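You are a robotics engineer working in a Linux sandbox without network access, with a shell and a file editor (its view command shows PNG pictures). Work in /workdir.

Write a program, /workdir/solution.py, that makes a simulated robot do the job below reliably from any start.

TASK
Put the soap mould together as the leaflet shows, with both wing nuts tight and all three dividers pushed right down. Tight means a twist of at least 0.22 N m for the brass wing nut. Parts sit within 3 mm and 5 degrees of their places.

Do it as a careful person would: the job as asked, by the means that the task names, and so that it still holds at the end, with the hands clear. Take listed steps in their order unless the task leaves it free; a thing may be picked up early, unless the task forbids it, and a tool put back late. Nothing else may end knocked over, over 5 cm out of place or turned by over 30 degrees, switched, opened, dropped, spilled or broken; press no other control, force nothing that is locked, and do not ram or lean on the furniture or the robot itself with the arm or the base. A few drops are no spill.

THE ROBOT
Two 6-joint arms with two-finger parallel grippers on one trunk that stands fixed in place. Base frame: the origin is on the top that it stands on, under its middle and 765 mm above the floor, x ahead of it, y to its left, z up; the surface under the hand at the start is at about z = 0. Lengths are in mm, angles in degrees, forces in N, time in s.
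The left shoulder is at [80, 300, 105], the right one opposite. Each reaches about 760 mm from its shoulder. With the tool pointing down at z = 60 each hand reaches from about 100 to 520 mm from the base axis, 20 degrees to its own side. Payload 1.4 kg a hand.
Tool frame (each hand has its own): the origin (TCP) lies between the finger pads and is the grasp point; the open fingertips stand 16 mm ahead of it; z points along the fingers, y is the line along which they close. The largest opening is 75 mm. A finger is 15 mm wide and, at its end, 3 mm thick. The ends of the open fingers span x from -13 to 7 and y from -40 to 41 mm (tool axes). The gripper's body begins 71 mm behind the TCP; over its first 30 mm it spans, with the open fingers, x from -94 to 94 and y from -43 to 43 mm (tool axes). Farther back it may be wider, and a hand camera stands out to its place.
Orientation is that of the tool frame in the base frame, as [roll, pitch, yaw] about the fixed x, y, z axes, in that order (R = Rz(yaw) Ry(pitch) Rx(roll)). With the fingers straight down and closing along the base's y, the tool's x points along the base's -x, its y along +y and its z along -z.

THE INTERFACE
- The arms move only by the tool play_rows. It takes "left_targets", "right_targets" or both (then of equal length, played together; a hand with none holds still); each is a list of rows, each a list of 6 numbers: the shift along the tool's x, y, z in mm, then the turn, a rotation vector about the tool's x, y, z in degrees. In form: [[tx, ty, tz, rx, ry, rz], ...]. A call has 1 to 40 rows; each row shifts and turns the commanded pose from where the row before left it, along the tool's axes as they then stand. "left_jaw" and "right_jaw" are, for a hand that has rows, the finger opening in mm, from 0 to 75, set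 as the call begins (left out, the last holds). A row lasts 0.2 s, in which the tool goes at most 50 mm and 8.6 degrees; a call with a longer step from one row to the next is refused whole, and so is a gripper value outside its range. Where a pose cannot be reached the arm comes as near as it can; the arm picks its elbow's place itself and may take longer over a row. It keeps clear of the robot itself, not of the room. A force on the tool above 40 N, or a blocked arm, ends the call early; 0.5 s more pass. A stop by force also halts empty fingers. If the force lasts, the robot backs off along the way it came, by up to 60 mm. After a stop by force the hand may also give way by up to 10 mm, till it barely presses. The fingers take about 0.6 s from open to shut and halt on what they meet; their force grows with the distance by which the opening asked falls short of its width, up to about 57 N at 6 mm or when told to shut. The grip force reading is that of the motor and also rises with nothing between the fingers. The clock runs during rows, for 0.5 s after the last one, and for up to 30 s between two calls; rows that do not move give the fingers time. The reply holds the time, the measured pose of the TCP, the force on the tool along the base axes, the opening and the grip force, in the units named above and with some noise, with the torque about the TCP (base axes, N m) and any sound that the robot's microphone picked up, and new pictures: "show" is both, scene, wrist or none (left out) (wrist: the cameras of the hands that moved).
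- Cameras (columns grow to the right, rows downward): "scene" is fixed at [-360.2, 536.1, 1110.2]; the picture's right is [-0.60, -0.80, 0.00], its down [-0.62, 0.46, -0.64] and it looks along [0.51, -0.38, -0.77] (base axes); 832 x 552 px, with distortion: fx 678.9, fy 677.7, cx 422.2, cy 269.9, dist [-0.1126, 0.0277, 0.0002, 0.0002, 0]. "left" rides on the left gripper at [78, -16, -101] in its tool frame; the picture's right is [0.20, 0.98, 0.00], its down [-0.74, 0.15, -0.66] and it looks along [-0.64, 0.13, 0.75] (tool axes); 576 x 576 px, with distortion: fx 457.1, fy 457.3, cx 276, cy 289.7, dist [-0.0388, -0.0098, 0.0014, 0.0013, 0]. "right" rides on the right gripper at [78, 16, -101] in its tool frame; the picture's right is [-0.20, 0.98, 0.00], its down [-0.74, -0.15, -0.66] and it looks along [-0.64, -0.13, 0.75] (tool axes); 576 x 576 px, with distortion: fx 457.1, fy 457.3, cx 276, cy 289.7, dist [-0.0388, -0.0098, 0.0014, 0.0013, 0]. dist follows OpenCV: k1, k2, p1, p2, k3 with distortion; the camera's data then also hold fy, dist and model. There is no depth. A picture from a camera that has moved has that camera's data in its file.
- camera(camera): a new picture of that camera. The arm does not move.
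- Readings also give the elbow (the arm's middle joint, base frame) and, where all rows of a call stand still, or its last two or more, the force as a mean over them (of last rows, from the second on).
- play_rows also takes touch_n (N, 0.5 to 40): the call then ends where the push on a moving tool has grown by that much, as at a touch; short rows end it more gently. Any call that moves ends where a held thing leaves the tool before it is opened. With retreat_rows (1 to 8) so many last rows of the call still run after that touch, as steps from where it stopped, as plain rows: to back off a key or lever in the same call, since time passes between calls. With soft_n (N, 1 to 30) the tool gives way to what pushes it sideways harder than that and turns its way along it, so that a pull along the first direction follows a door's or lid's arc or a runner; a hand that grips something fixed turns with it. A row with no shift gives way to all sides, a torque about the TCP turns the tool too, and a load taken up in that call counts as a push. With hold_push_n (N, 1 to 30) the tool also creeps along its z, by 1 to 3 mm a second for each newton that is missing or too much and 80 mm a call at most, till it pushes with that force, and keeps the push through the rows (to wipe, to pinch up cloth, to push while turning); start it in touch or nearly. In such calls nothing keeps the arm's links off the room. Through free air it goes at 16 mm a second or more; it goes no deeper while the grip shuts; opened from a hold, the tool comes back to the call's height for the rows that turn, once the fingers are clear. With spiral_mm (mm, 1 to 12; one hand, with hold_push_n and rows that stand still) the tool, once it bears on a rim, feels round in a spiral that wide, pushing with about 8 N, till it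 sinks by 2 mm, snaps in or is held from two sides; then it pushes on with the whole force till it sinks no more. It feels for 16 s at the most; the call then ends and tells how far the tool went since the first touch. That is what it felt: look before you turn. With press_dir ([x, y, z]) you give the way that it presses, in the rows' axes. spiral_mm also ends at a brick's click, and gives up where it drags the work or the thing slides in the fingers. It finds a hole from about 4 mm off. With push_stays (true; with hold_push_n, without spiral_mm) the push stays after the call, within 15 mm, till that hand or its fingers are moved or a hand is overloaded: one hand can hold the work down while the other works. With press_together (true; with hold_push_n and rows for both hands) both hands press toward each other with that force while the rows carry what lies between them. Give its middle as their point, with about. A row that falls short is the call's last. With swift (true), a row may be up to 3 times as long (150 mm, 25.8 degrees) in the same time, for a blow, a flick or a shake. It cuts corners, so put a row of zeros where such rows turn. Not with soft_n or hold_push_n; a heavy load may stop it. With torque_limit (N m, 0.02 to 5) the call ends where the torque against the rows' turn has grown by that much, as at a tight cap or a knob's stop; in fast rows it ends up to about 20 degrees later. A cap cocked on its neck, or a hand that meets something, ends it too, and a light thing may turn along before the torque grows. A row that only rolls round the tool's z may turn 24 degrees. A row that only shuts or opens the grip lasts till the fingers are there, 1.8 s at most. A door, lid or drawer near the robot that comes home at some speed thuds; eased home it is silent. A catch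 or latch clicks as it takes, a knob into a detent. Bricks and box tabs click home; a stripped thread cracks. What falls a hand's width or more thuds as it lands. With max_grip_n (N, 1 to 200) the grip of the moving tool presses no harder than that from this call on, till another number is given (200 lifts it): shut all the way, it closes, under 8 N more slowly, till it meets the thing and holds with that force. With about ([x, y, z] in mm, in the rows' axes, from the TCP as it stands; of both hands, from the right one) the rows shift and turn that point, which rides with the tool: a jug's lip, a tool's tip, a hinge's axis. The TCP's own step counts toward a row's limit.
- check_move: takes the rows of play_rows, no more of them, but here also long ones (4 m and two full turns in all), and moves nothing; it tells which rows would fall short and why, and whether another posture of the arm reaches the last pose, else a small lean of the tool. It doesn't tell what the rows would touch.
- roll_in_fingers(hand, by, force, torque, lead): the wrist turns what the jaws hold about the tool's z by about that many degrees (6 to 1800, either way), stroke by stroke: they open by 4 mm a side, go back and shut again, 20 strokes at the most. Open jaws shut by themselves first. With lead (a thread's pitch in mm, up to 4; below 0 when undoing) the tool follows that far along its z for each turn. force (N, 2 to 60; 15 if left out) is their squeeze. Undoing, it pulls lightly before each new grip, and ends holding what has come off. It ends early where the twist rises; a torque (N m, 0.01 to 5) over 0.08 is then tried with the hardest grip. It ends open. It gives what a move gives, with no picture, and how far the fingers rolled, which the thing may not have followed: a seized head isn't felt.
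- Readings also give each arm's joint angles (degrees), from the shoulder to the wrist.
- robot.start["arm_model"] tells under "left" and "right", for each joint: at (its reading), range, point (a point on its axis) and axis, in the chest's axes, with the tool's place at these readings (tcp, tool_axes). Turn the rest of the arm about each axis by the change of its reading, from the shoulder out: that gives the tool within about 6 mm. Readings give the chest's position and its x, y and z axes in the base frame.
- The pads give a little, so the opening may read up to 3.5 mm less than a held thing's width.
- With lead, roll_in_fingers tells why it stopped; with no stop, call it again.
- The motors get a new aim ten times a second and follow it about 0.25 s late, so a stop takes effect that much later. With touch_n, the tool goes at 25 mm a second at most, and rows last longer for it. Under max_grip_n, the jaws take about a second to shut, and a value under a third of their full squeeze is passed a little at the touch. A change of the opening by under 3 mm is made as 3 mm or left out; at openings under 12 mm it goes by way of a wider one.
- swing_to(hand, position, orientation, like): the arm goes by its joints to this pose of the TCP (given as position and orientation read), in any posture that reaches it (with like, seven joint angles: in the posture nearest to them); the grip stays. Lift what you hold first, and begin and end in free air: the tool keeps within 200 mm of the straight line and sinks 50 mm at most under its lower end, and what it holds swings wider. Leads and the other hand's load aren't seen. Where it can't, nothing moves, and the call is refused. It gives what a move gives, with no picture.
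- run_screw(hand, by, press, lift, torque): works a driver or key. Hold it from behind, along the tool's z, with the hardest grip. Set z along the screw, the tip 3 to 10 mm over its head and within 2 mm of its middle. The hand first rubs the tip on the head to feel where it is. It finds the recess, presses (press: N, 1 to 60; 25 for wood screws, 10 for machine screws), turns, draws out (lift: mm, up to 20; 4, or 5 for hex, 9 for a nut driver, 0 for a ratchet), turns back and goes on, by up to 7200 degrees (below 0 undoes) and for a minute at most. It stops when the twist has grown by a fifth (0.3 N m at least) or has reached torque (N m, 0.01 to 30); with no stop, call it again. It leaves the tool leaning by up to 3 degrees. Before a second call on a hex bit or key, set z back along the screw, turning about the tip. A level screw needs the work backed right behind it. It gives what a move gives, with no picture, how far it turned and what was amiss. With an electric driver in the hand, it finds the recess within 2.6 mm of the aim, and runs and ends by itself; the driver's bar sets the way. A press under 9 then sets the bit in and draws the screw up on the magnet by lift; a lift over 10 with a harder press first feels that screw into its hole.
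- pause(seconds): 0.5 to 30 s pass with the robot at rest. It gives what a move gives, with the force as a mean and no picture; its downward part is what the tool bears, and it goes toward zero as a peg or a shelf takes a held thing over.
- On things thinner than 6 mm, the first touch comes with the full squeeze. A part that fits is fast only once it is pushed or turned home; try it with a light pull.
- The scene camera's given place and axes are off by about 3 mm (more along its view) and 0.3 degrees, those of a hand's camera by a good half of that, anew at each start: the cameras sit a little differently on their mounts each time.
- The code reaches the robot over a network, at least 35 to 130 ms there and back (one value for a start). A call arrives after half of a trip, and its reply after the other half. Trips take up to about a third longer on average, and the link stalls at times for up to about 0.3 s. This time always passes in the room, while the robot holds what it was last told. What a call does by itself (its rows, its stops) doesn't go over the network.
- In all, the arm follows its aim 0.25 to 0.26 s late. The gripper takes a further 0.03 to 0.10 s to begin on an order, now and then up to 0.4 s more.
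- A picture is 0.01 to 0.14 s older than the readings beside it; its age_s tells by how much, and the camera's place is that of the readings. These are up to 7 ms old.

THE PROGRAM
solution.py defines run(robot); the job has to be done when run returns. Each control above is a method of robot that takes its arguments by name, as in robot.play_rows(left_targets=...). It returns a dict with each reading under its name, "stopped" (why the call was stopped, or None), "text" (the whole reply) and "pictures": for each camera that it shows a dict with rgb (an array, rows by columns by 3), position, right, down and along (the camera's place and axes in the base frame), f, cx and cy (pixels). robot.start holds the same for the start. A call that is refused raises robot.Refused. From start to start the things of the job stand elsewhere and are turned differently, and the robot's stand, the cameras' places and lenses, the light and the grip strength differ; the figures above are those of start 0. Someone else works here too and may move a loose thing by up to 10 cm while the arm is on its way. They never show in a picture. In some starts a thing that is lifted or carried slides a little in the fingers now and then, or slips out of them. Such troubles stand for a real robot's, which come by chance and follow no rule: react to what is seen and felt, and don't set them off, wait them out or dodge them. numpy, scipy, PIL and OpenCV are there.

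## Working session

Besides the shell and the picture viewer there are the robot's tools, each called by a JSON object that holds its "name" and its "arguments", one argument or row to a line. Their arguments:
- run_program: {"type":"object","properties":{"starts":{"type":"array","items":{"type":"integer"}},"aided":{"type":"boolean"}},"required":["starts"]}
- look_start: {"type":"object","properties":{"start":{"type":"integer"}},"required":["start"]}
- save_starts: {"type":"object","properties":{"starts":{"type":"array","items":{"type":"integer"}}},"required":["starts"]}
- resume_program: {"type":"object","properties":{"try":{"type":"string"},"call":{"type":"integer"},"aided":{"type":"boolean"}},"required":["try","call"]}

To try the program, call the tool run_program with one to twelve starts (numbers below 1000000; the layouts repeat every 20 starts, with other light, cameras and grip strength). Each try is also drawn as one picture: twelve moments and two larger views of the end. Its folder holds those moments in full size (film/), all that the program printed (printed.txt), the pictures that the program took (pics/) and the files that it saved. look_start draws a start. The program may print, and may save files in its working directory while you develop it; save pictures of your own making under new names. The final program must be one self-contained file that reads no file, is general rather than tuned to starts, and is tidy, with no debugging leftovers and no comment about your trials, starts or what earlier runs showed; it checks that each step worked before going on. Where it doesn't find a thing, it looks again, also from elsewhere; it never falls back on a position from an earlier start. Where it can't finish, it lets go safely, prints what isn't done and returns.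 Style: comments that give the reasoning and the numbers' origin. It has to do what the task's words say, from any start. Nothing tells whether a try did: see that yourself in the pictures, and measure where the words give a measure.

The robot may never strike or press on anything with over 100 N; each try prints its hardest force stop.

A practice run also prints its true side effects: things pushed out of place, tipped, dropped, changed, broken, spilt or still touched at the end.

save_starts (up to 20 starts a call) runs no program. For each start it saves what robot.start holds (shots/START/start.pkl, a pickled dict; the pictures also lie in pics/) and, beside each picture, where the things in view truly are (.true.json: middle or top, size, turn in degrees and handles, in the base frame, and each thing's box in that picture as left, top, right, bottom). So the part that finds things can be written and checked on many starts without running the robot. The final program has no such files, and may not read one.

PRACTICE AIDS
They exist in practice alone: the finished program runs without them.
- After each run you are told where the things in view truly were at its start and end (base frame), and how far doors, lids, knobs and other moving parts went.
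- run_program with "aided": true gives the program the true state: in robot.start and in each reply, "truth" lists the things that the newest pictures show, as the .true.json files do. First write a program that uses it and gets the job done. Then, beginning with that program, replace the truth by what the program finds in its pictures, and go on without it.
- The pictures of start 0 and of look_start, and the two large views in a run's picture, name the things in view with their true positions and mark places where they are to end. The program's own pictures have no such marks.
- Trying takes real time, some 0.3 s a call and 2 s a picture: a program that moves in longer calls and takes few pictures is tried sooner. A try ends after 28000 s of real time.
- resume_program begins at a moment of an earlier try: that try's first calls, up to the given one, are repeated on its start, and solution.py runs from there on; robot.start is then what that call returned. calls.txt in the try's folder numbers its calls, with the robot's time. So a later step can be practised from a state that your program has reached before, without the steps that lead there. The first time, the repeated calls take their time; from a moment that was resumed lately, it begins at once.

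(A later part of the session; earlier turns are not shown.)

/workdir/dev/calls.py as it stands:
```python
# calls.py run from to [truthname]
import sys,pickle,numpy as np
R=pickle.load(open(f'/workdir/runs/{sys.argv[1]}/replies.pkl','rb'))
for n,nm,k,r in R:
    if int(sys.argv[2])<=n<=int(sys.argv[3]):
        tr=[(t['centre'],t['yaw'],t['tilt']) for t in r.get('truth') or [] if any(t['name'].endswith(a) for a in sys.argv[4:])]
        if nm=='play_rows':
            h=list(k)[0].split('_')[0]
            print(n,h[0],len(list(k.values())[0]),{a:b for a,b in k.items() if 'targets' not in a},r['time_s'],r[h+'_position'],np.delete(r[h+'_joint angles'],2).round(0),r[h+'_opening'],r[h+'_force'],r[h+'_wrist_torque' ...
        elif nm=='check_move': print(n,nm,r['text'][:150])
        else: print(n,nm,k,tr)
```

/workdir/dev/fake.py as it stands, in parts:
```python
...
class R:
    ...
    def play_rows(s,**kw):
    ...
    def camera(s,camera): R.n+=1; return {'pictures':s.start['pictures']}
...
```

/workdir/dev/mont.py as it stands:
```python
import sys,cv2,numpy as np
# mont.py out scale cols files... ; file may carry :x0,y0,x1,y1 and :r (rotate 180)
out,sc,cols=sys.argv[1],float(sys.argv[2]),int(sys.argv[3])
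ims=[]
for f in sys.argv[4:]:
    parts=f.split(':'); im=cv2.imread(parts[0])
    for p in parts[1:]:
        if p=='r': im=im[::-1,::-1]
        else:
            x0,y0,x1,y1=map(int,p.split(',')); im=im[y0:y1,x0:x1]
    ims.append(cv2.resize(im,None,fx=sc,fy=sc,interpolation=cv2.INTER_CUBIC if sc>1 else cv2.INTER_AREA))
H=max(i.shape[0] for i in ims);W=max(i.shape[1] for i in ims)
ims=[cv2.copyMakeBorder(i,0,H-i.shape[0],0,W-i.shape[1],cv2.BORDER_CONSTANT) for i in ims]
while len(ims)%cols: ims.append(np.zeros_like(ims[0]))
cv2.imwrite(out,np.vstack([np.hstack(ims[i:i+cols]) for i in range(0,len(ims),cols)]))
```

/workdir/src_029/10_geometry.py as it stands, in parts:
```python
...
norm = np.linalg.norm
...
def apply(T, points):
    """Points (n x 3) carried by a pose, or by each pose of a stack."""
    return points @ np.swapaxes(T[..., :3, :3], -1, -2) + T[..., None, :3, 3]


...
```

```bash
cd /workdir; bash dev/sm.sh 034 | sed -E 's/( \([0-9]+ moved [a-z]+\))+/ (m)/g' | cut -c1-520; for s in 20 21 22 24 25 26 28; do grep -h "twist\| tight" runs/034_start$s/log.txt | awk '$3=="twist"{printf "%s/%.0f ",$5,$6} $3=="tight"{print "|"}'; done
```

```text
20:  Lsi0. Lsi0.1 Ren2 (m) {136 the held thing left the tool; the commanded pose i} [136 end slipped from the fingers] Ren4.1 Len7.1 Lnu8 [232 nut has shifted] Lnu8 [235 nut has shifted] Rnu25w44/12>w17/76>. {405 the held thing left the tool; the commanded pose i} [405 right arm was stopped: stopped in]T02 Rnu25w44/17>w17/82.T02 Llo0.P Rsh5. Rsh4.PP 1024s 2151s
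21:  Lsi0. Lsi0. Ren2. Ren14_ Len1. Rnu7 [216 right arm fell short] Lnu14 [220 left arm finds no free way] Rnu19w44/17_ Rnu0w44/11.T02 Rnu24w10/1>w44/56. {484 the force on the tool passed its limit at 40 N (th} [484 left arm was stopped: stopped in]T02 Llo1 (m).6P Rsh7. Rsh5.PP 1032s 2113s
22:  Lsi0. Lsi0. Ren2 {128 the held thing left the tool; the commanded pose i} [128 end slipped from the fingers] Ren2.1 Ren14_ Len1. Rnu0w44/11.2T02 Rnu26w10/9>w44/48.T02 Llo0.1 {539 the force on the tool passed its limit at 41 N (th}P Rsh7.1 Rsh4.1PP 963s 2031s
23:  Lsi0. Lsi0. Ren2. Ren5.6 Rnu25w10/2>w44/56.T02 Rnu24 [373 nut isn't where it was] Rnu24 [393 nut isn't where it was] Rnu24 [413 nut isn't where it was] Rnu24 [434 nut isn't where it was] Rnu24 [454 nut isn't where it was] Rnu24 [473 nut isn't where it was] Rnu24 [491 nut isn't where it was] Rnu24 [510 nut isn't where it was] Rnu24 [530 nut isn't where it was] Rnu24 [551 nut isn't where it was] Rnu24 [569 nut isn't where it was] Rnu24 [589 nut isn't where it was] Rnu24 [608 nut isn't where it was] Rnu24 [628 nu
24:  Lsi0. Lsi0. Ren2. Ren14_ Len1. Rnu23w44/8>w17/51.T02 PUSH@362 {384 the arm was blocked (arm near the other arm); the } [384 left arm was stopped: stopped in] Rnu35w10/33>w44/50.T02 Llo0.P Rsh6.pP Rsh3.PP 1039s 2103s
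25:  Lsi1. Lsi0. Ren2. Ren14_ Len1. Rnu6w44/36.T02 Rnu24w44/9>w17/76.T02 Llo1.P Rsh6. Rsh6.PP 850s 1825s
26:  Lsi0. Lsi0. Ren2. Ren15_ Len2. Rnu24w44/25>w17/55.T02 Rnu25w44/33>w17/76.T02 Llo1.P Rsh6.6 Rsh4.PP 952s 2026s
28:  Lsi0.1 Lsi0. Ren2. Ren5. Rnu10w44/35.T02 Rnu25w10/1>w44/58.T02 Llo0.P Rsh5. Rsh3.PP 817s 1757s
0.25/14 0.26/13 0.16/6 0.18/9 0.27/7 0.34/8 0.32/9 0.32/9 0.44/13 0.07/1 0.50/15 0.48/14 |
0.01/0 0.23/7 0.26/8 0.32/9 0.30/9 0.28/8 0.32/10 0.36/10 0.35/10 |
0.20/7 0.28/8 0.35/9 0.33/9 0.34/9 0.32/9 0.37/10 0.44/16 |
0.12/3 0.24/7 0.29/8 0.25/8 0.28/8 0.26/6 0.07/1 0.22/5 0.04/0 0.52/16 0.43/14 |
0.13/3 0.31/7 0.32/8 0.30/8 0.31/9 0.31/9 0.35/10 0.35/10 |
0.24/7 0.29/8 0.22/8 0.26/9 0.30/10 0.29/10 0.36/10 0.26/10 0.34/10 0.38/10 |
0.18/6 0.29/8 0.35/8 0.32/10 0.42/10 0.38/10 |
0.04/0 0.21/6 0.29/8 0.28/7 0.26/8 0.32/9 0.30/8 0.31/8 0.33/8 0.35/10 0.37/9 |
0.13/3 0.31/8 0.33/9 0.33/9 0.32/9 0.32/10 0.34/11 0.38/11 |
0.27/6 0.20/7 0.24/7 0.30/9 0.32/10 0.37/10 0.31/10 0.40/10 0.35/10 |
0.26/7 0.31/8 0.30/8 0.34/9 0.32/9 0.32/9 0.32/9 0.37/9 0.38/10 |
0.01/0 0.26/6 0.24/6 0.27/8 0.27/8 0.30/9 0.32/9 0.27/9 0.34/10 0.32/10 0.34/10 0.35/11 |
0.02/0 0.06/0 0.26/11 0.35/12 0.41/14 |
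0.03/0 0.21/7 0.24/8 0.27/9 0.30/8 0.31/8 0.32/8 0.34/9 0.31/10 0.33/10 0.37/10 0.31/10 0.38/10 0.35/11 |
```

```bash
cd /workdir; awk '$1>=345 && $1<=415' runs/034_start23/log.txt | cut -c1-220 | grep -v CHECK | head -50;  python3 dev/mont.py v/a.png 0.8 3 $(ls runs/034_start23/o03[6-9]*| head -9)
```

```text
345 486s     see right 0.2/0.04 ba:69/0.71 si:29/0.80 si:24/0.81 en:47/0.69 en:20/0.81 *nu:69/0.68
347 493s   stroke 180.23 -0.39 0.40 44.50 [4.6 -1.2 4.9] 0.03
350 505s   stroke 179.13 -1.22 -0.22 44.50 [4.0 -1.3 1.8] 0.13
352 509s     see right 0.1/0.02 ba:65/0.58 si:30/0.82 si:24/0.79 en:47/0.59 en:22/0.73 *nu:67/0.67
354 512s STOPPED stopped in row 4 (right hand): the torque grew by the amount asked; the commanded pose is now the measured one
354 512s   stroke 19.18 0.94 0.30 44.50 [1.3 2.2 2.2] -0.10
356 516s     see right 1.7/0.35 ba:28/0.50 ri:98/0.53 si:15/0.75 si:18/0.83 en:56/0.58 *nu:52/0.67
358 519s   twist 142.78 0.15 6.70 21.00 [3.8 4.2 1.5] 0.50
359 520s   twist 130.78 0.32 11.10 21.50 [4.3 3.0 0.6] 0.62
360 522s   twist 127.78 0.33 11.60 21.80 [3.2 2.9 1.7] 0.53
361 523s   twist 124.78 0.44 11.10 21.80 [3.3 3.5 1.3] 0.72
362 524s   twist 121.78 0.37 11.50 21.80 [0.5 1.1 0.5] 0.55
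365 528s     see right 1.0/0.30 ba:29/0.53 ri:169/0.64 si:20/0.78 si:21/0.80 en:63/0.67 sh:15/0.79 sh:26/0.79 *nu:56/0.64
365 528s tight 0.02 (68.26 0.00) [272.4 25.4 -0.2 -0.0 0.0 90.9]
365 528s carry nut right 24.35 False [3.4 20.1 5.5 89.8 -7.9 -7.9] [289.3 -10.6 166.2 -35.6 76.0 104.4]
371 539s     see right 0.9/0.36 ba:22/0.69 ri:119/0.58 si:9/0.78 si:10/0.45 en:23/0.69 en:34/0.62 sh:29/0.79 *nu:11/0.77 nu:21/0.67
373 541s     see right 0.8/0.18 ba:19/0.82 ri:80/0.71 si:9/0.83 en:23/0.61 sh:27/0.77 *nu:0/0.00
373 541s TROUBLE the nut isn't where it was
378 544s     see right 1.2/0.26 ri:65/0.66 sh:28/0.84
378 544s   find? nut [217.7 -283.6 20.0] [217.8 -284.5 19.1] 94.68 1 [24.1 23.3 22.9 21.7 20.4]
384 554s     see right 0.4/0.36 ri:70/0.65 sh:31/0.75 sh:10/0.65
384 554s   find? nut [217.8 -284.5 19.1] [217.5 -284.0 17.8] 92.25 2 [32.8 32.7 32.7 32.5 32.5]
384 554s     see right 0.1/0.01 ri:70/0.65 sh:31/0.76 sh:9/0.61 *nu:51/0.73
384 554s found nut [217.1 -283.6 18.0] 90.86
384 554s carry nut right 24.36 False [3.4 20.1 5.5 89.8 -7.9 -7.9] [289.3 -10.6 166.2 -35.6 76.0 104.4]
391 568s     see right 0.3/0.20 ba:22/0.67 ri:120/0.59 si:9/0.50 en:23/0.72 en:34/0.63 lo:16/0.01 sh:26/0.81 *nu:16/0.79 nu:23/0.66
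393 570s     see right 0.4/0.04 ba:19/0.83 ri:75/0.73 si:9/0.77 en:23/0.68 sh:26/0.76 *nu:0/0.00
393 570s TROUBLE the nut isn't where it was
399 574s     see right 0.6/0.27 ri:66/0.65 sh:30/0.87
399 574s   find? nut [217.6 -283.5 20.0] [217.8 -284.6 19.0] 94.65 1 [25.5 24.1 22.1 21.5 19.8]
405 585s     see right 0.8/0.37 ri:71/0.65 sh:32/0.75 sh:11/0.63
405 585s   find? nut [217.8 -284.6 19.0] [217.6 -284.2 17.8] 92.91 2 [30.9 30.6 30.2 30.2 29.7]
405 585s     see right 0.1/0.02 ri:70/0.65 sh:32/0.75 sh:9/0.59 *nu:50/0.71
405 585s found nut [217.2 -283.7 18.0] 90.78
405 585s carry nut right 24.35 False [3.4 20.1 5.5 89.8 -7.9 -7.9] [289.3 -10.6 166.2 -35.6 76.0 104.4]
411 598s     see right 1.3/0.30 ba:22/0.70 ri:120/0.59 si:9/0.76 si:9/0.57 en:23/0.71 en:35/0.66 sh:26/0.80 *nu:15/0.80 nu:22/0.67
413 600s     see right 0.3/0.09 ba:19/0.83 ri:89/0.65 en:19/0.46 sh:26/0.78 *nu:0/0.00
413 600s TROUBLE the nut isn't where it was
```

View /workdir/v/a.png

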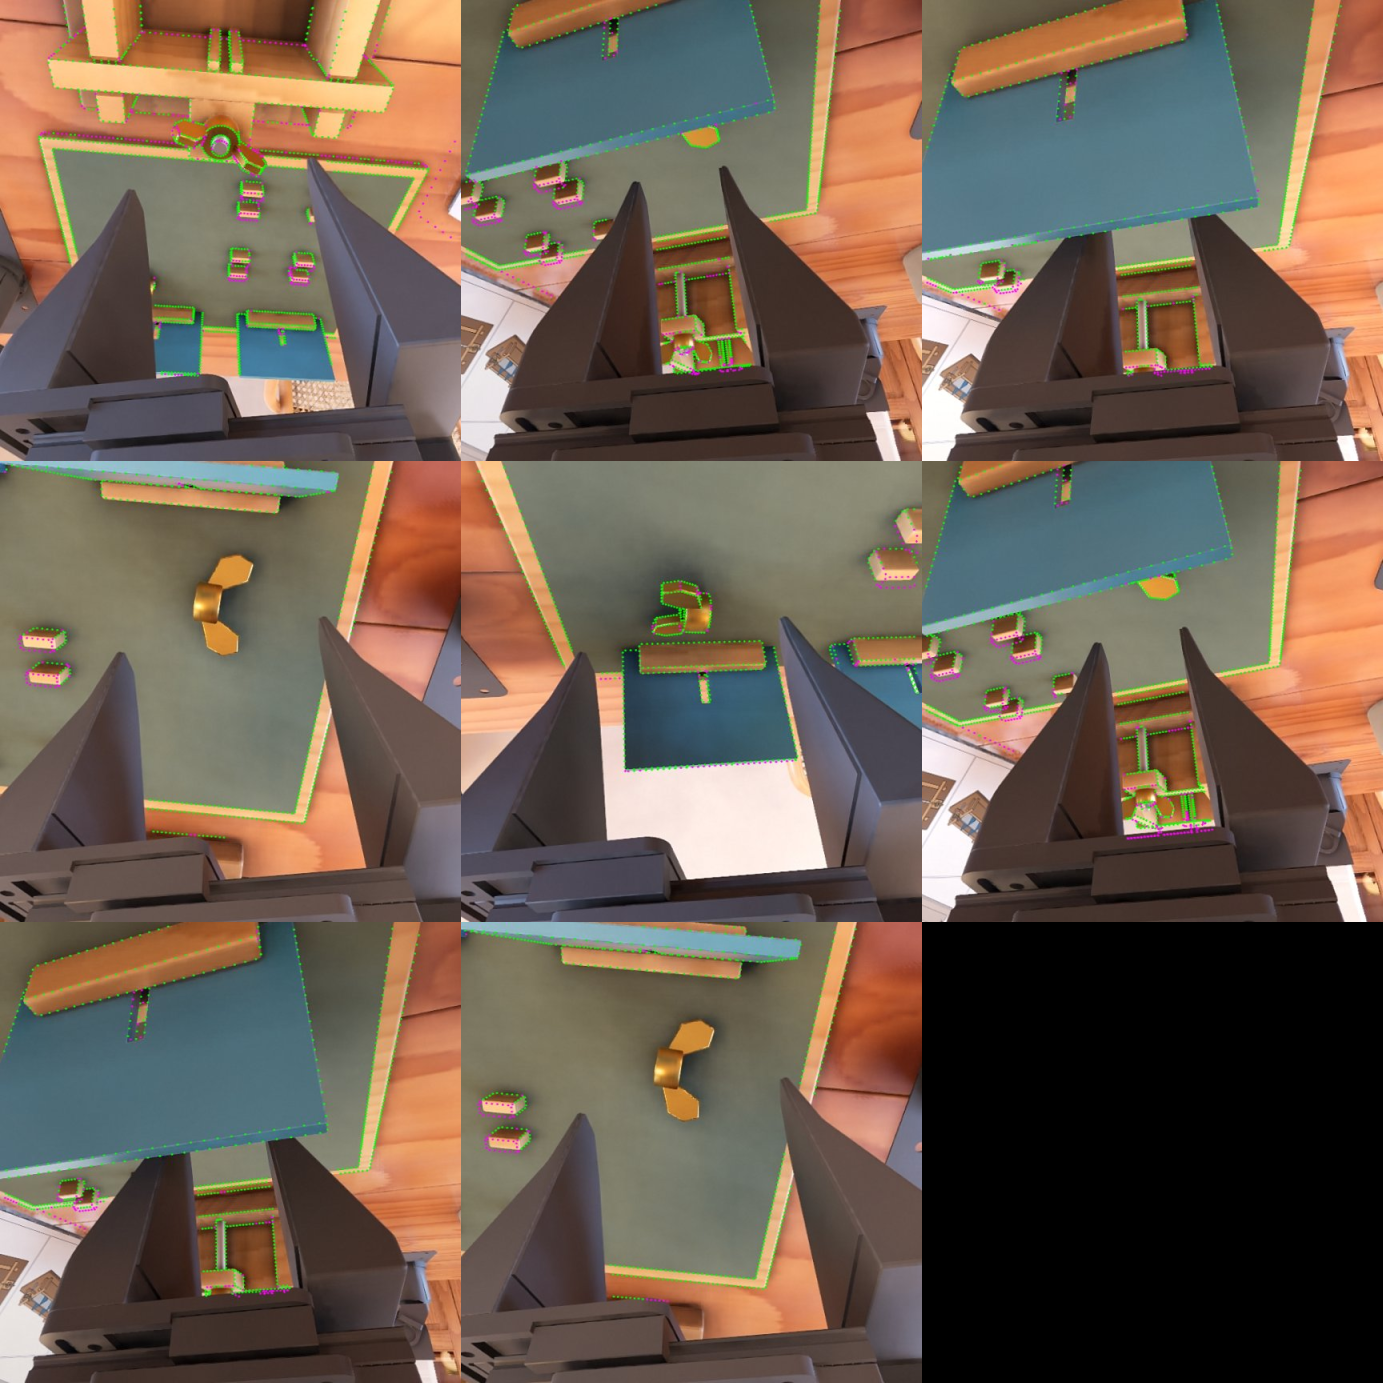

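```bash
cd /workdir; awk '$1>=394 && $1<=432' runs/034_start20/log.txt | cut -c1-200 | grep -v CHECK; echo; awk '$1>=470 && $1<=500' runs/034_start21/log.txt | cut -c1-200 | grep -v CHECK
```

```text
394 578s     see right 0.5/0.14 ba:47/0.56 ri:83/0.56 si:25/0.73 si:32/0.79 en:51/0.70 *nu:64/0.67
396 581s STOPPED stopped in row 3 (right hand): the torque grew by the amount asked; the commanded pose is now the measured one
396 581s   stroke 5.73 0.46 0.08 44.50 [3.2 2.9 2.5] -0.18
398 584s     see right 1.0/0.19 ba:70/0.68 si:25/0.77 si:21/0.81 en:50/0.68 en:24/0.82 nu:36/0.72 *nu:59/0.69
400 587s   twist 270.20 0.27 7.20 21.10 [-3.7 -1.7 -0.1] 1.22
401 588s   twist 265.30 0.34 7.80 21.10 [-4.1 -3.6 0.1] 1.21
402 590s   twist 262.30 0.32 8.90 21.40 [-3.8 -4.8 -0.0] 1.11
403 591s   twist 259.30 0.32 9.20 21.40 [-3.9 -3.7 -0.0] 1.28
404 593s   twist 256.30 0.44 12.70 20.80 [-3.7 -3.6 -0.0] 1.48
405 594s STOPPED stopped in row 2 (right hand): the held thing left the tool; the commanded pose is now the measured one
405 594s TROUBLE the right arm was stopped: stopped in row 2 (right hand): the held thing left the tool; the commanded pose is now the measured one
407 596s arc 9.49 0.00 100.00
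411 598s     see right 0.3/0.08 ba:68/0.67 le:10/0.63 ri:10/0.87 si:29/0.76 si:42/0.72 en:58/0.65 en:50/0.75 nu:48/0.70 *nu:57/0.34
411 598s   wings True -140.51 (17.91 0.08)
415 607s STOPPED stopped in row 2 (right hand): the torque grew by the amount asked; the commanded pose is now the measured one
415 607s   stroke 2.50 -0.71 0.07 44.50 [-4.5 -3.9 -0.1] -0.30
417 609s     see right 0.4/0.20 ba:63/0.67 ri:11/0.89 si:24/0.64 si:20/0.86 en:52/0.64 en:22/0.80 *nu:56/0.65
419 613s   twist 251.41 0.07 1.00 19.80 [-2.4 -1.1 -0.7] 0.78
420 614s   twist 239.41 0.50 14.70 21.40 [-2.7 -2.6 0.2] 1.60
421 616s   twist 236.41 0.48 13.70 21.10 [-2.5 -1.6 1.7] 1.43
424 620s     see right 0.7/0.24 ba:67/0.68 le:11/0.66 ri:11/0.84 si:29/0.74 si:42/0.74 en:54/0.67 en:46/0.74 nu:49/0.70 *nu:57/0.62
424 620s tight 0.02 (-174.12 0.00) [298.1 7.9 -0.0 0.1 -0.1 92.5]
424 620s carry nut right 24.75 False [0.0 12.9 10.4 61.9 -61.9 73.7] [297.9 -6.5 165.4 63.5 -66.6 -140.9]
430 627s     see right 1.1/0.09 ba:26/0.66 ri:19/0.73 en:13/0.75 *nu:60/0.70
432 628s     see right 0.4/0.06 ba:17/0.66 ri:19/0.67 *nu:63/0.69

470 778s   twist 45.40 0.28 8.00 21.40 [4.7 -1.7 1.0] 0.96
471 780s   twist 45.00 0.26 6.40 21.10 [4.4 -1.6 1.4] 0.96
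473 784s     see left 0.3/0.46 ba:25/0.30 le:120/0.77 si:12/0.44 si:19/0.66 en:72/0.50 lo:52/0.74 *nu:54/0.59
476 792s   twist 47.83 0.07 1.00 19.90 [3.1 -1.1 1.9] 0.89
477 793s   twist 45.00 0.22 4.80 20.70 [3.3 -3.2 1.5] 1.00
480 799s STOPPED stopped in row 2 (left hand): the torque grew by the amount asked; the commanded pose is now the measured one
480 799s   stroke 2.85 0.12 -0.01 44.50 [-3.4 2.0 0.5] -0.22
482 802s     see left 0.2/0.09 ba:25/0.45 le:122/0.77 si:13/0.45 si:19/0.68 en:71/0.48 lo:53/0.73 *nu:59/0.62
484 805s STOPPED stopped in row 5 (left hand): the force on the tool passed its limit at 40 N (the readings are from after the stop); the commanded pose is now the measured one
484 805s TROUBLE the left arm was stopped: stopped in row 5 (left hand): the force on the tool passed its limit at 40 N (the readings are from after the stop); the commanded pose is now the measured o
486 808s arc 9.44 0.00 40.00
490 810s     see left 0.2/0.10 ba:25/0.54 le:145/0.76 si:20/0.60 si:16/0.64 en:66/0.49 lo:54/0.79 *nu:55/0.41
490 810s   wings False 168.37 (168.37 0.00)
494 818s STOPPED stopped in row 2 (left hand): the torque grew by the amount asked; the commanded pose is now the measured one
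494 818s   stroke 1.86 0.04 -0.01 43.70 [4.4 -0.4 4.0] -0.15
496 821s     see left 0.9/0.41 ba:68/0.54 le:15/0.81 si:33/0.68 si:28/0.66 en:50/0.57 *nu:60/0.36
496 821s   wings True 166.51 (150.95 0.00)
499 829s   twist 206.95 0.04 0.20 19.90 [-3.1 1.9 -1.3] 0.31
500 831s   twist 194.95 0.52 15.80 21.40 [-5.5 2.5 0.1] 1.03
```

```bash
cd /workdir; sed -n 122,215p src/70_grasps.py; sed -n 362,399p src/70_grasps.py
```

```text
TAKE_GAP, LEAVE_GAP = 18.0, 9.0         # by how much the fingers are wider than the part


def awkwardness(arm, terrain, places, grasps, gap, moves):
    """For each place of a part and each grasp: a cost, infinite where the hand can't be there.

    moves are further poses of the part for each place, which the arm must reach too.
    """
    costs = np.full((len(places), len(grasps.poses)), np.inf)
    opening = min(grasps.width + gap, 75)
    hand = hand_points(arm.side, opening)
    # The cheap tests come first: the lean, the surface that the part is on, the joints' ranges.
    rims = hand[ConvexHull(hand).vertices]
    up = places[:, None, None, 2] @ grasps.poses
    lowest = (up[..., 0, :3] @ rims.T).min(-1) + up[..., 0, 3]
    i, j = np.nonzero((up[..., 0, 2] < -np.cos(60 * RAD)) & (lowest > 0.3))
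    margin = np.full(len(i), np.inf)
    for poses in moves + [places]:
        q = arm.limb.solve(poses[i] @ grasps.poses[j])
        margin = np.minimum(margin, joint_margin(q))
        # The estimate of the arm may yet change by a degree or two.
        i, j, q, margin = (a[(margin > 2.5) & ~arm.shuns(q)] for a in (i, j, q, margin))
    with arm.holding(None):
        for k in range(0, len(i), 1500):
            some = slice(k, k + 1500)
            tools = places[i[some]] @ grasps.poses[j[some]]
            points = apply(tools.astype(np.float32), hand.astype(np.float32))
            gaps = np.minimum.reduce([arm.own_gap(q[some], opening), arm.link_gap(q[some], terrain) + 8,
                                      arm.gap_to_other(q[some], Arm.PARKED, opening) - 17])
            cost = (1.5 * terrain.hits(points, 4, 1.5) + 0.7 * terrain.hits(points, 8, 3) + (tilt_of(tools @ DOWN) / 35) ** 2
                    + (9 - margin[some]).clip(0) ** 2 / 12 + ((35 - gaps).clip(0) / 9) ** 2)
            costs[i[some], j[some]] = np.where(terrain.hits(points, 2, 0.3) | (gaps < 10), np.inf, cost)
    return costs


def handy_spots(spacing):
    """x and y of spots in easy reach; near its foot an arm would have to fold up too tightly."""
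    x, y = grid(np.arange(130, 420, spacing), np.arange(-400, 401, spacing))
    away = np.min([np.hypot(x - foot(side)[0, 3], y - foot(side)[1, 3]) for side in (-1, 1)], 0) > 200
    return x[away], y[away]


def resting_places(terrain, part):
    """Free spots to put a part down between two grasps.

    Returns its poses, what each costs, and the number of the pose in which it ends up.
    """
    shape, nut = part.shape, part.kind == "nut"
    if part.kind not in ("nut", "end", "side"):
        return np.zeros((0, 4, 4)), np.zeros(0), np.zeros(0, int)      # dividers are too thin to stand
    x, y = handy_spots(10.0)
    spots = np.c_[x, y, 0 * x]
    spots[:, 2] = terrain.under(spots)
    ring = circle(0, 0, 0, 28, 16)
    level = np.abs(terrain.under(spots[:, None] + ring) - spots[:, 2:]).max(1) < 1
    room = sum(terrain.under(spots, margin) < spots[:, 2] + 21 for margin in (30, 45, 60, 80, 100))
    usable = level & (spots[:, 2] < BOARD_TOP + 2) & (room > 1)
    # Roomy ones, spread out, and best where both arms reach.
    merit = np.where(usable, room - np.abs(y) / 100 - np.abs(x - 200) / 150, -np.inf)
    chosen = []
    while len(chosen) < (14 if nut else 7) and np.isfinite(merit.max()):
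        chosen.append(np.argmax(merit))
        merit[norm(spots - spots[chosen[-1]], axis=1) < 60] = -np.inf
    # A nut let go leaning rights itself from up to 42 degrees, for its weight sits low in the boss.
    leans = np.array([0, -20, 20, -29, 29] if nut else [0], float)
    spot, yaw, lean = grid(np.array(chosen, int), np.arange(0, 360 if part.kind == "end" else 180, 20.0), leans)
    turns = turn(Z, yaw) @ turn(X, lean)
    poses = shift(*spots[spot].T) @ shift(z=-apply(turns, shape.corners)[..., 2].min(1)) @ turns
    blocked = terrain.hits(apply(poses, shape.points[::4]), 12, -1.0)
    return poses, np.where(blocked, np.inf, (lean / 15) ** 2), np.arange(len(poses)) // len(leans) * len(leans)


class Hold:
    """One arm with one grasp."""

    def __init__(self, arm, grasps, number):
        self.arm, self.grasp = arm, grasps.poses[number]
        self.width, self.slack, self.press = grasps.width, grasps.slack, grasps.press
        self.opening = min(self.width + TAKE_GAP, 75)


class Carry:
    """One carry: to a seat, to a resting place, or to a pose in the air where the other hand (`heir`) takes over."""

    def __init__(self, cost, hold=None, place=None, seat=None, heir=None):
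        self.cost, self.hold, self.place, self.seat, self.heir = cost, hold, place, seat, heir


@functools.lru_cache(maxsize=None)
def hand_model(side, opening):
    """A hand's shape, its outline's points, and the room that each of them needs from the other hand."""
    points = hand_points(side, opening)
    return Shape(hand_pieces(opening) + camera_pieces(side), step=50), points, np.interp(points[:, 2], (-70, 0), (16, 7.5))

        if seating.min() <= self.HOP:
            return self.cheapest([option], [seating])
        self.look_ahead()
        # If the fingertips stand out below the part, it is let go from a little higher.
        stopping = np.minimum(self.stopping(*option, 1), self.stopping(*option, 5) + 3)
        return self.passing([option], [np.zeros(1)], self.cheapest([option], [self.with_stops(seating, stopping)]))

    def push(self, random):
        """A push that brings a loose part to where more grasps reach it: the arm, the tool's first pose and its way.

        The arm is None if there is no such push.
        """
        part, terrain = self.part, self.terrain
        points = apply(part.pose(), np.vstack([part.shape.points, part.shape.skin]))
        heading, length = grid(np.arange(0, 360, 15.0), (25.0, 50.0, 90.0))
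        frames = shift(*part.middle()[:2]) @ turn(Z, heading)
        local = apply(inverse(frames), points)
        # The fingertips begin 16 mm behind the part, on a line through its middle so that it hardly turns.
        begin = np.where(np.abs(local[..., 1]) < 7, local[..., 0], 0).min(1) - 16
        stations = [frames @ shift(begin + share * (length + 12)) for share in (0, 0.33, 0.67, 1)]
        ground = np.max([terrain.under(T[:, :3, 3], 10) for T in stations], 0)
        stations = [shift(z=ground + 1.5) @ T for T in stations]
        moves = [shift(*(share * length * frames[:, :3, 0].T)) for share in (0.33, 0.67, 1)]
        free = points[points[:, 2] > terrain.under(points) - 3]
        blocked = (ground > points[:, 2].min() + 9) | np.any([terrain.hits(apply(T, free), 0, -4.0) for T in moves], 0)
        ends = shift(z=np.clip(self.world.sinking(part), 0, 3)) @ moves[-1] @ part.pose()
        choice = sum(np.exp(-(awkwardness(arm, terrain, ends, g, TAKE_GAP, []) + g.costs) / 5).sum(1) for arm, g in self.options)
        # A little chance keeps a push that did no good from being repeated.
        costs = np.where(blocked, np.inf, length / 40 - 2 * np.log(choice + 0.01) + random.normal(0, 0.5, len(length)))
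        best = (np.inf, None, None, None)
        for arm in self.arms:
            totals = costs[:, None] + awkwardness(arm, arm.terrain(), stations[0], PUSHERS, 0, [shift(z=LIFT) @ stations[0]])
            totals += sum(awkwardness(arm, terrain, T, PUSHERS, 0, [shift(z=LIFT) @ T]) for T in stations[1:]) / 3
            i, j = np.unravel_index(np.argmin(totals), totals.shape)
            if totals[i, j] < best[0]:
                best = totals[i, j], arm, stations[0][i] @ PUSHERS.poses[j], (stations[-1] - stations[0])[i, :3, 3]
        return best[1:]
```

```bash
cd /workdir; python3 dev/calls.py 034_start21 478 487 nut 2>&1 | cut -c1-330; python3 dev/calls.py 034_start20 402 406 2>&1 | cut -c1-330; python3 dev/mont.py v/a.png 0.8 3 runs/034_start21/o04{73,82,90}*
```

```text
478 l 13 {'swift': True, 'left_jaw': 66.0} 796.6 [317.9, 182.0, 101.5] [23. 15. 94. 74. 89.  8.] 66.3 [-2.8, 1.5, -1.1] -0.08  [([317.0, 178.0, 87.0], -98.0, 0), ([318.0, -66.0, 87.0], -10.0, 0)]
479 l 1 {'left_jaw': 0.0} 798.1 [317.9, 182.1, 101.5] [23. 15. 94. 74. 89.  8.] 44.5 [2.7, -1.6, 2.3] -0.07  [([317.0, 178.0, 87.0], -98.0, 0), ([318.0, -66.0, 87.0], -10.0, 0)]
480 l 17 {'torque_limit': 0.3} 799.1 [318.0, 182.5, 101.3] [23. 14. 94. 74. 89.  5.] 44.5 [-3.4, 2.0, 0.5] -0.22 stopped in row 2 (left hand): the torque grew by the amount asked; the [([317.0, 178.0, 87.0], -101.0, 0), ([318.0, -66.0, 87.0], -10.0, 0)]
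481 l 9 {'swift': True, 'left_jaw': 66.0} 801.8 [316.5, 178.4, 101.4] [ 17.   8. 101.  73.  89.  68.] 66.3 [-2.2, 0.7, -0.4] -0.07  [([317.0, 178.0, 87.0], -101.0, 0), ([318.0, -66.0, 87.0], -10.0, 0)]
482 camera {'camera': 'left'} [([317.0, 178.0, 87.0], -101.0, 0), ([318.0, -66.0, 87.0], -10.0, 0)]
483 l 1 {'left_jaw': 20.0} 803.4 [316.2, 178.3, 101.4] [ 17.   9. 101.  73.  89.  68.] 20.7 [-2.7, 1.5, -1.7] 0.01  [([317.0, 178.0, 87.0], -101.0, 0), ([318.0, -66.0, 87.0], -10.0, 0)]
484 l 5 {} 805.4 [313.7, 176.1, 104.0] [17. 10. 99. 74. 88. 59.] 20.3 [-2.0, 1.1, -0.9] 0.0 stopped in row 5 (left hand): the force on the tool passed its limit a [([317.0, 178.0, 87.0], -113.0, 0), ([318.0, -66.0, 87.0], -10.0, 0)]
485 l 3 {} 806.6 [314.4, 176.5, 122.6] [17. 10. 95. 78. 88. 59.] 20.3 [0.4, -0.3, -1.8] 0.01  [([317.0, 178.0, 87.0], -113.0, 0), ([318.0, -66.0, 87.0], -10.0, 0)]
486 l 3 {} 807.9 [315.1, 176.4, 142.8] [17. 10. 90. 83. 88. 59.] 20.3 [-3.4, 0.1, -2.8] 0.05  [([317.0, 178.0, 87.0], -113.0, 0), ([318.0, -66.0, 87.0], -10.0, 0)]
487 check_move every row is in reach
402 r 4 {} 589.8 [304.4, -122.4, 101.2] [ 42.  16.  93.  75.  90. -48.] 21.4 [-2.9, -4.0, 1.1] 0.32  []
403 r 4 {} 591.2 [304.4, -122.7, 101.4] [ 42.  16.  92.  75.  90. -45.] 21.4 [-3.1, -3.3, 0.6] 0.32  []
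404 r 4 {} 592.6 [304.5, -122.7, 101.6] [ 42.  16.  92.  75.  90. -43.] 20.8 [-3.4, -2.6, 0.1] 0.44  []
405 r 4 {} 593.9 [304.1, -123.9, 101.9] [ 41.  16.  92.  75.  90. -39.] 20.2 [-1.2, 0.1, -0.7] -0.01 stopped in row 2 (right hand): the held thing left the tool; the comma []
406 r 3 {} 595.1 [304.9, -123.5, 120.6] [ 41.  16.  88.  79.  90. -39.] 20.2 [-1.0, -0.5, -1.8] 0.01  []
```

View /workdir/v/a.png

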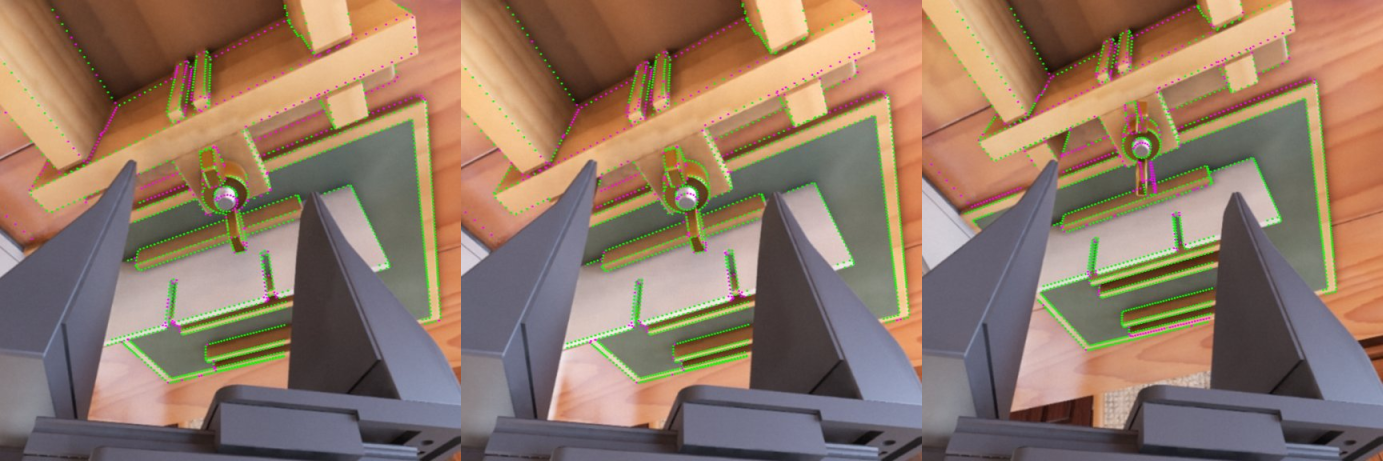

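```bash
cd /workdir; cat > solution.py <<'E'
import numpy as np
from scipy.spatial.transform import Rotation
def run(robot):
    r=robot.start
    h='left' if 40<r['left_opening']<50 else 'right'
    def rot(r): return Rotation.from_euler('xyz',r[h+'_orientation'],degrees=True)
    R0=rot(r); down=R0.inv().apply([0,0,-1.0]); print(r[h+'_joint angles'], r[h+'_position'])
    def truth():
        p=robot.camera(camera=h); t=p['truth']
        n=min([x for x in t if 'nut' in x['name']],key=lambda x:np.linalg.norm(np.subtract(x['centre'],r[h+'_position'])))
        return n['yaw'],[(x['yaw'],x['centre'][:2]) for x in t if 'base' in x['name']]
    def play(rows,**k): return robot.play_rows(**{h+'_targets':rows},**k)
    def tr(a): return [0,0,0,*(a*down)]
    S=[[0]*6]; A=[-2.5,0,10]
    play(S*4+[tr(-8)]*10,about=A,**{h+'_jaw':66})
    play([[0,0,3,0,0,0]])
    r=play(S,**{h+'_jaw':0}); print(r[h+'_position'],r[h+'_opening'])
    for i in range(14):
        r=play([tr(6)]+S*3,about=A)
        print('%.1f'%np.degrees((rot(r)*R0.inv()).as_rotvec()[2]),r[h+'_wrist_torque'][2],r[h+"_force"],r[h+"_opening"],r[h+'_grip_force'],[r[k] for k in r if "sound" in k or "heard" in k],r["stopped"] or '',*truth())
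E
```

```text
(no output)
```

{"name": "resume_program", "arguments": {
  "try": "029_start18",
  "call": 396,
  "aided": true
}}

```text
start 18: the program ran to its end; ended at 555 s after 31 calls; force stops 0; side effects: mould nut is still touched; picture: runs/035_start18/film.png
truly, at the start (base frame, mm): soap mould base middle [305.0, 80.0, 46.0], turned -97.0 degrees; soap mould side middle [375.0, 424.0, 38.0], turned -7.0 degrees; soap mould end middle [349.0, -145.0, 36.0], turned -97.0 degrees; short soap divider middle [233.0, -272.0, 42.0], turned -7.0 degrees; soap mould side middle [367.0, 355.0, 38.0], turned -7.0 degrees; soap mould end middle [340.0, -215.0, 36.0], turned -97.0 degrees; short soap divider middle [357.0, -287.0, 42.0], turned -7.0 degrees; long soap divider middle [359.0, 285.0, 42.0], turned -7.0 degrees; brass wing nut middle [160.0, -108.0, 9.0], turned -96.0 degrees; brass wing nut middle [233.0, -166.0, 17.0], turned 101.0 degrees; left soap mould parts board middle [367.0, 355.0, 12.0], turned -97.0 degrees; right soap mould parts board middle [302.0, -202.0, 12.0], turned -97.0 degrees; soap mould leaflet middle [573.0, 48.0, 133.0], turned -96.0 degrees
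truly, at the end (base frame, mm): soap mould base middle [330.0, 85.0, 47.0], turned -106.0 degrees; soap mould side middle [379.0, 70.0, 48.0], turned -106.0 degrees; soap mould end middle [362.0, 192.0, 51.0], turned 74.0 degrees; short soap divider middle [233.0, -272.0, 42.0], turned -7.0 degrees; soap mould side middle [281.0, 98.0, 49.0], turned -106.0 degrees; soap mould end middle [298.0, -24.0, 49.0], turned -106.0 degrees; short soap divider middle [357.0, -287.0, 42.0], turned -7.0 degrees; long soap divider middle [359.0, 285.0, 42.0], turned -7.0 degrees; brass wing nut middle [296.0, -32.0, 88.0], turned 93.0 degrees; brass wing nut middle [233.0, -166.0, 17.0], turned 101.0 degrees; right soap mould parts board middle [302.0, -202.0, 12.0], turned -97.0 degrees; left soap mould parts board middle [367.0, 355.0, 12.0], turned -97.0 degrees; soap mould leaflet middle [573.0, 48.0, 133.0], turned -96.0 degrees
[49.3, 25.3, 0.0, 78.5, 74.9, 90.3, -19.5] [299.7, -45.6, 102.7]
[304.6, -43.0, 99.3] 16.4
75.7 0.17 [1.5, 2.2, 1.6] 16.4 56.3 []  164.0 [(-95.0, [309.0, 77.0])]
69.9 0.25 [1.2, 1.0, 2.1] 16.8 56.1 []  161.0 [(-95.0, [309.0, 77.0])]
63.8 0.32 [-3.4, -5.6, 0.0] 16.8 55.0 []  156.0 [(-95.0, [309.0, 77.0])]
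58.1 0.35 [-5.1, -5.6, -0.1] 16.8 56.2 []  150.0 [(-95.0, [308.0, 77.0])]
52.5 0.38 [-6.4, -5.1, -0.9] 16.8 55.7 []  145.0 [(-96.0, [307.0, 78.0])]
46.8 0.45 [-5.9, -1.8, -0.2] 16.8 56.2 []  139.0 [(-96.0, [307.0, 78.0])]
41.2 0.51 [-6.0, -3.7, 0.4] 16.8 56.0 []  133.0 [(-96.0, [307.0, 79.0])]
35.2 0.55 [-6.4, -3.8, -0.6] 16.8 56.3 []  127.0 [(-96.0, [307.0, 79.0])]
29.5 0.7 [-8.3, -5.2, -0.5] 16.8 55.8 []  122.0 [(-96.0, [307.0, 79.0])]
23.4 0.67 [-5.1, 0.4, 3.6] 17.0 55.2 []  116.0 [(-97.0, [307.0, 79.0])]
17.7 0.66 [-4.2, 0.5, -0.3] 17.0 56.3 []  111.0 [(-97.0, [307.0, 79.0])]
10.5 0.45 [-6.1, -0.2, -0.5] 17.0 56.1 []  104.0 [(-101.0, [317.0, 83.0])]
6.4 0.78 [-6.3, 0.1, 1.7] 17.0 56.4 []  100.0 [(-101.0, [317.0, 83.0])]
-1.0 0.52 [-8.0, -1.1, -2.2] 17.0 55.8 []  93.0 [(-106.0, [330.0, 85.0])]
```

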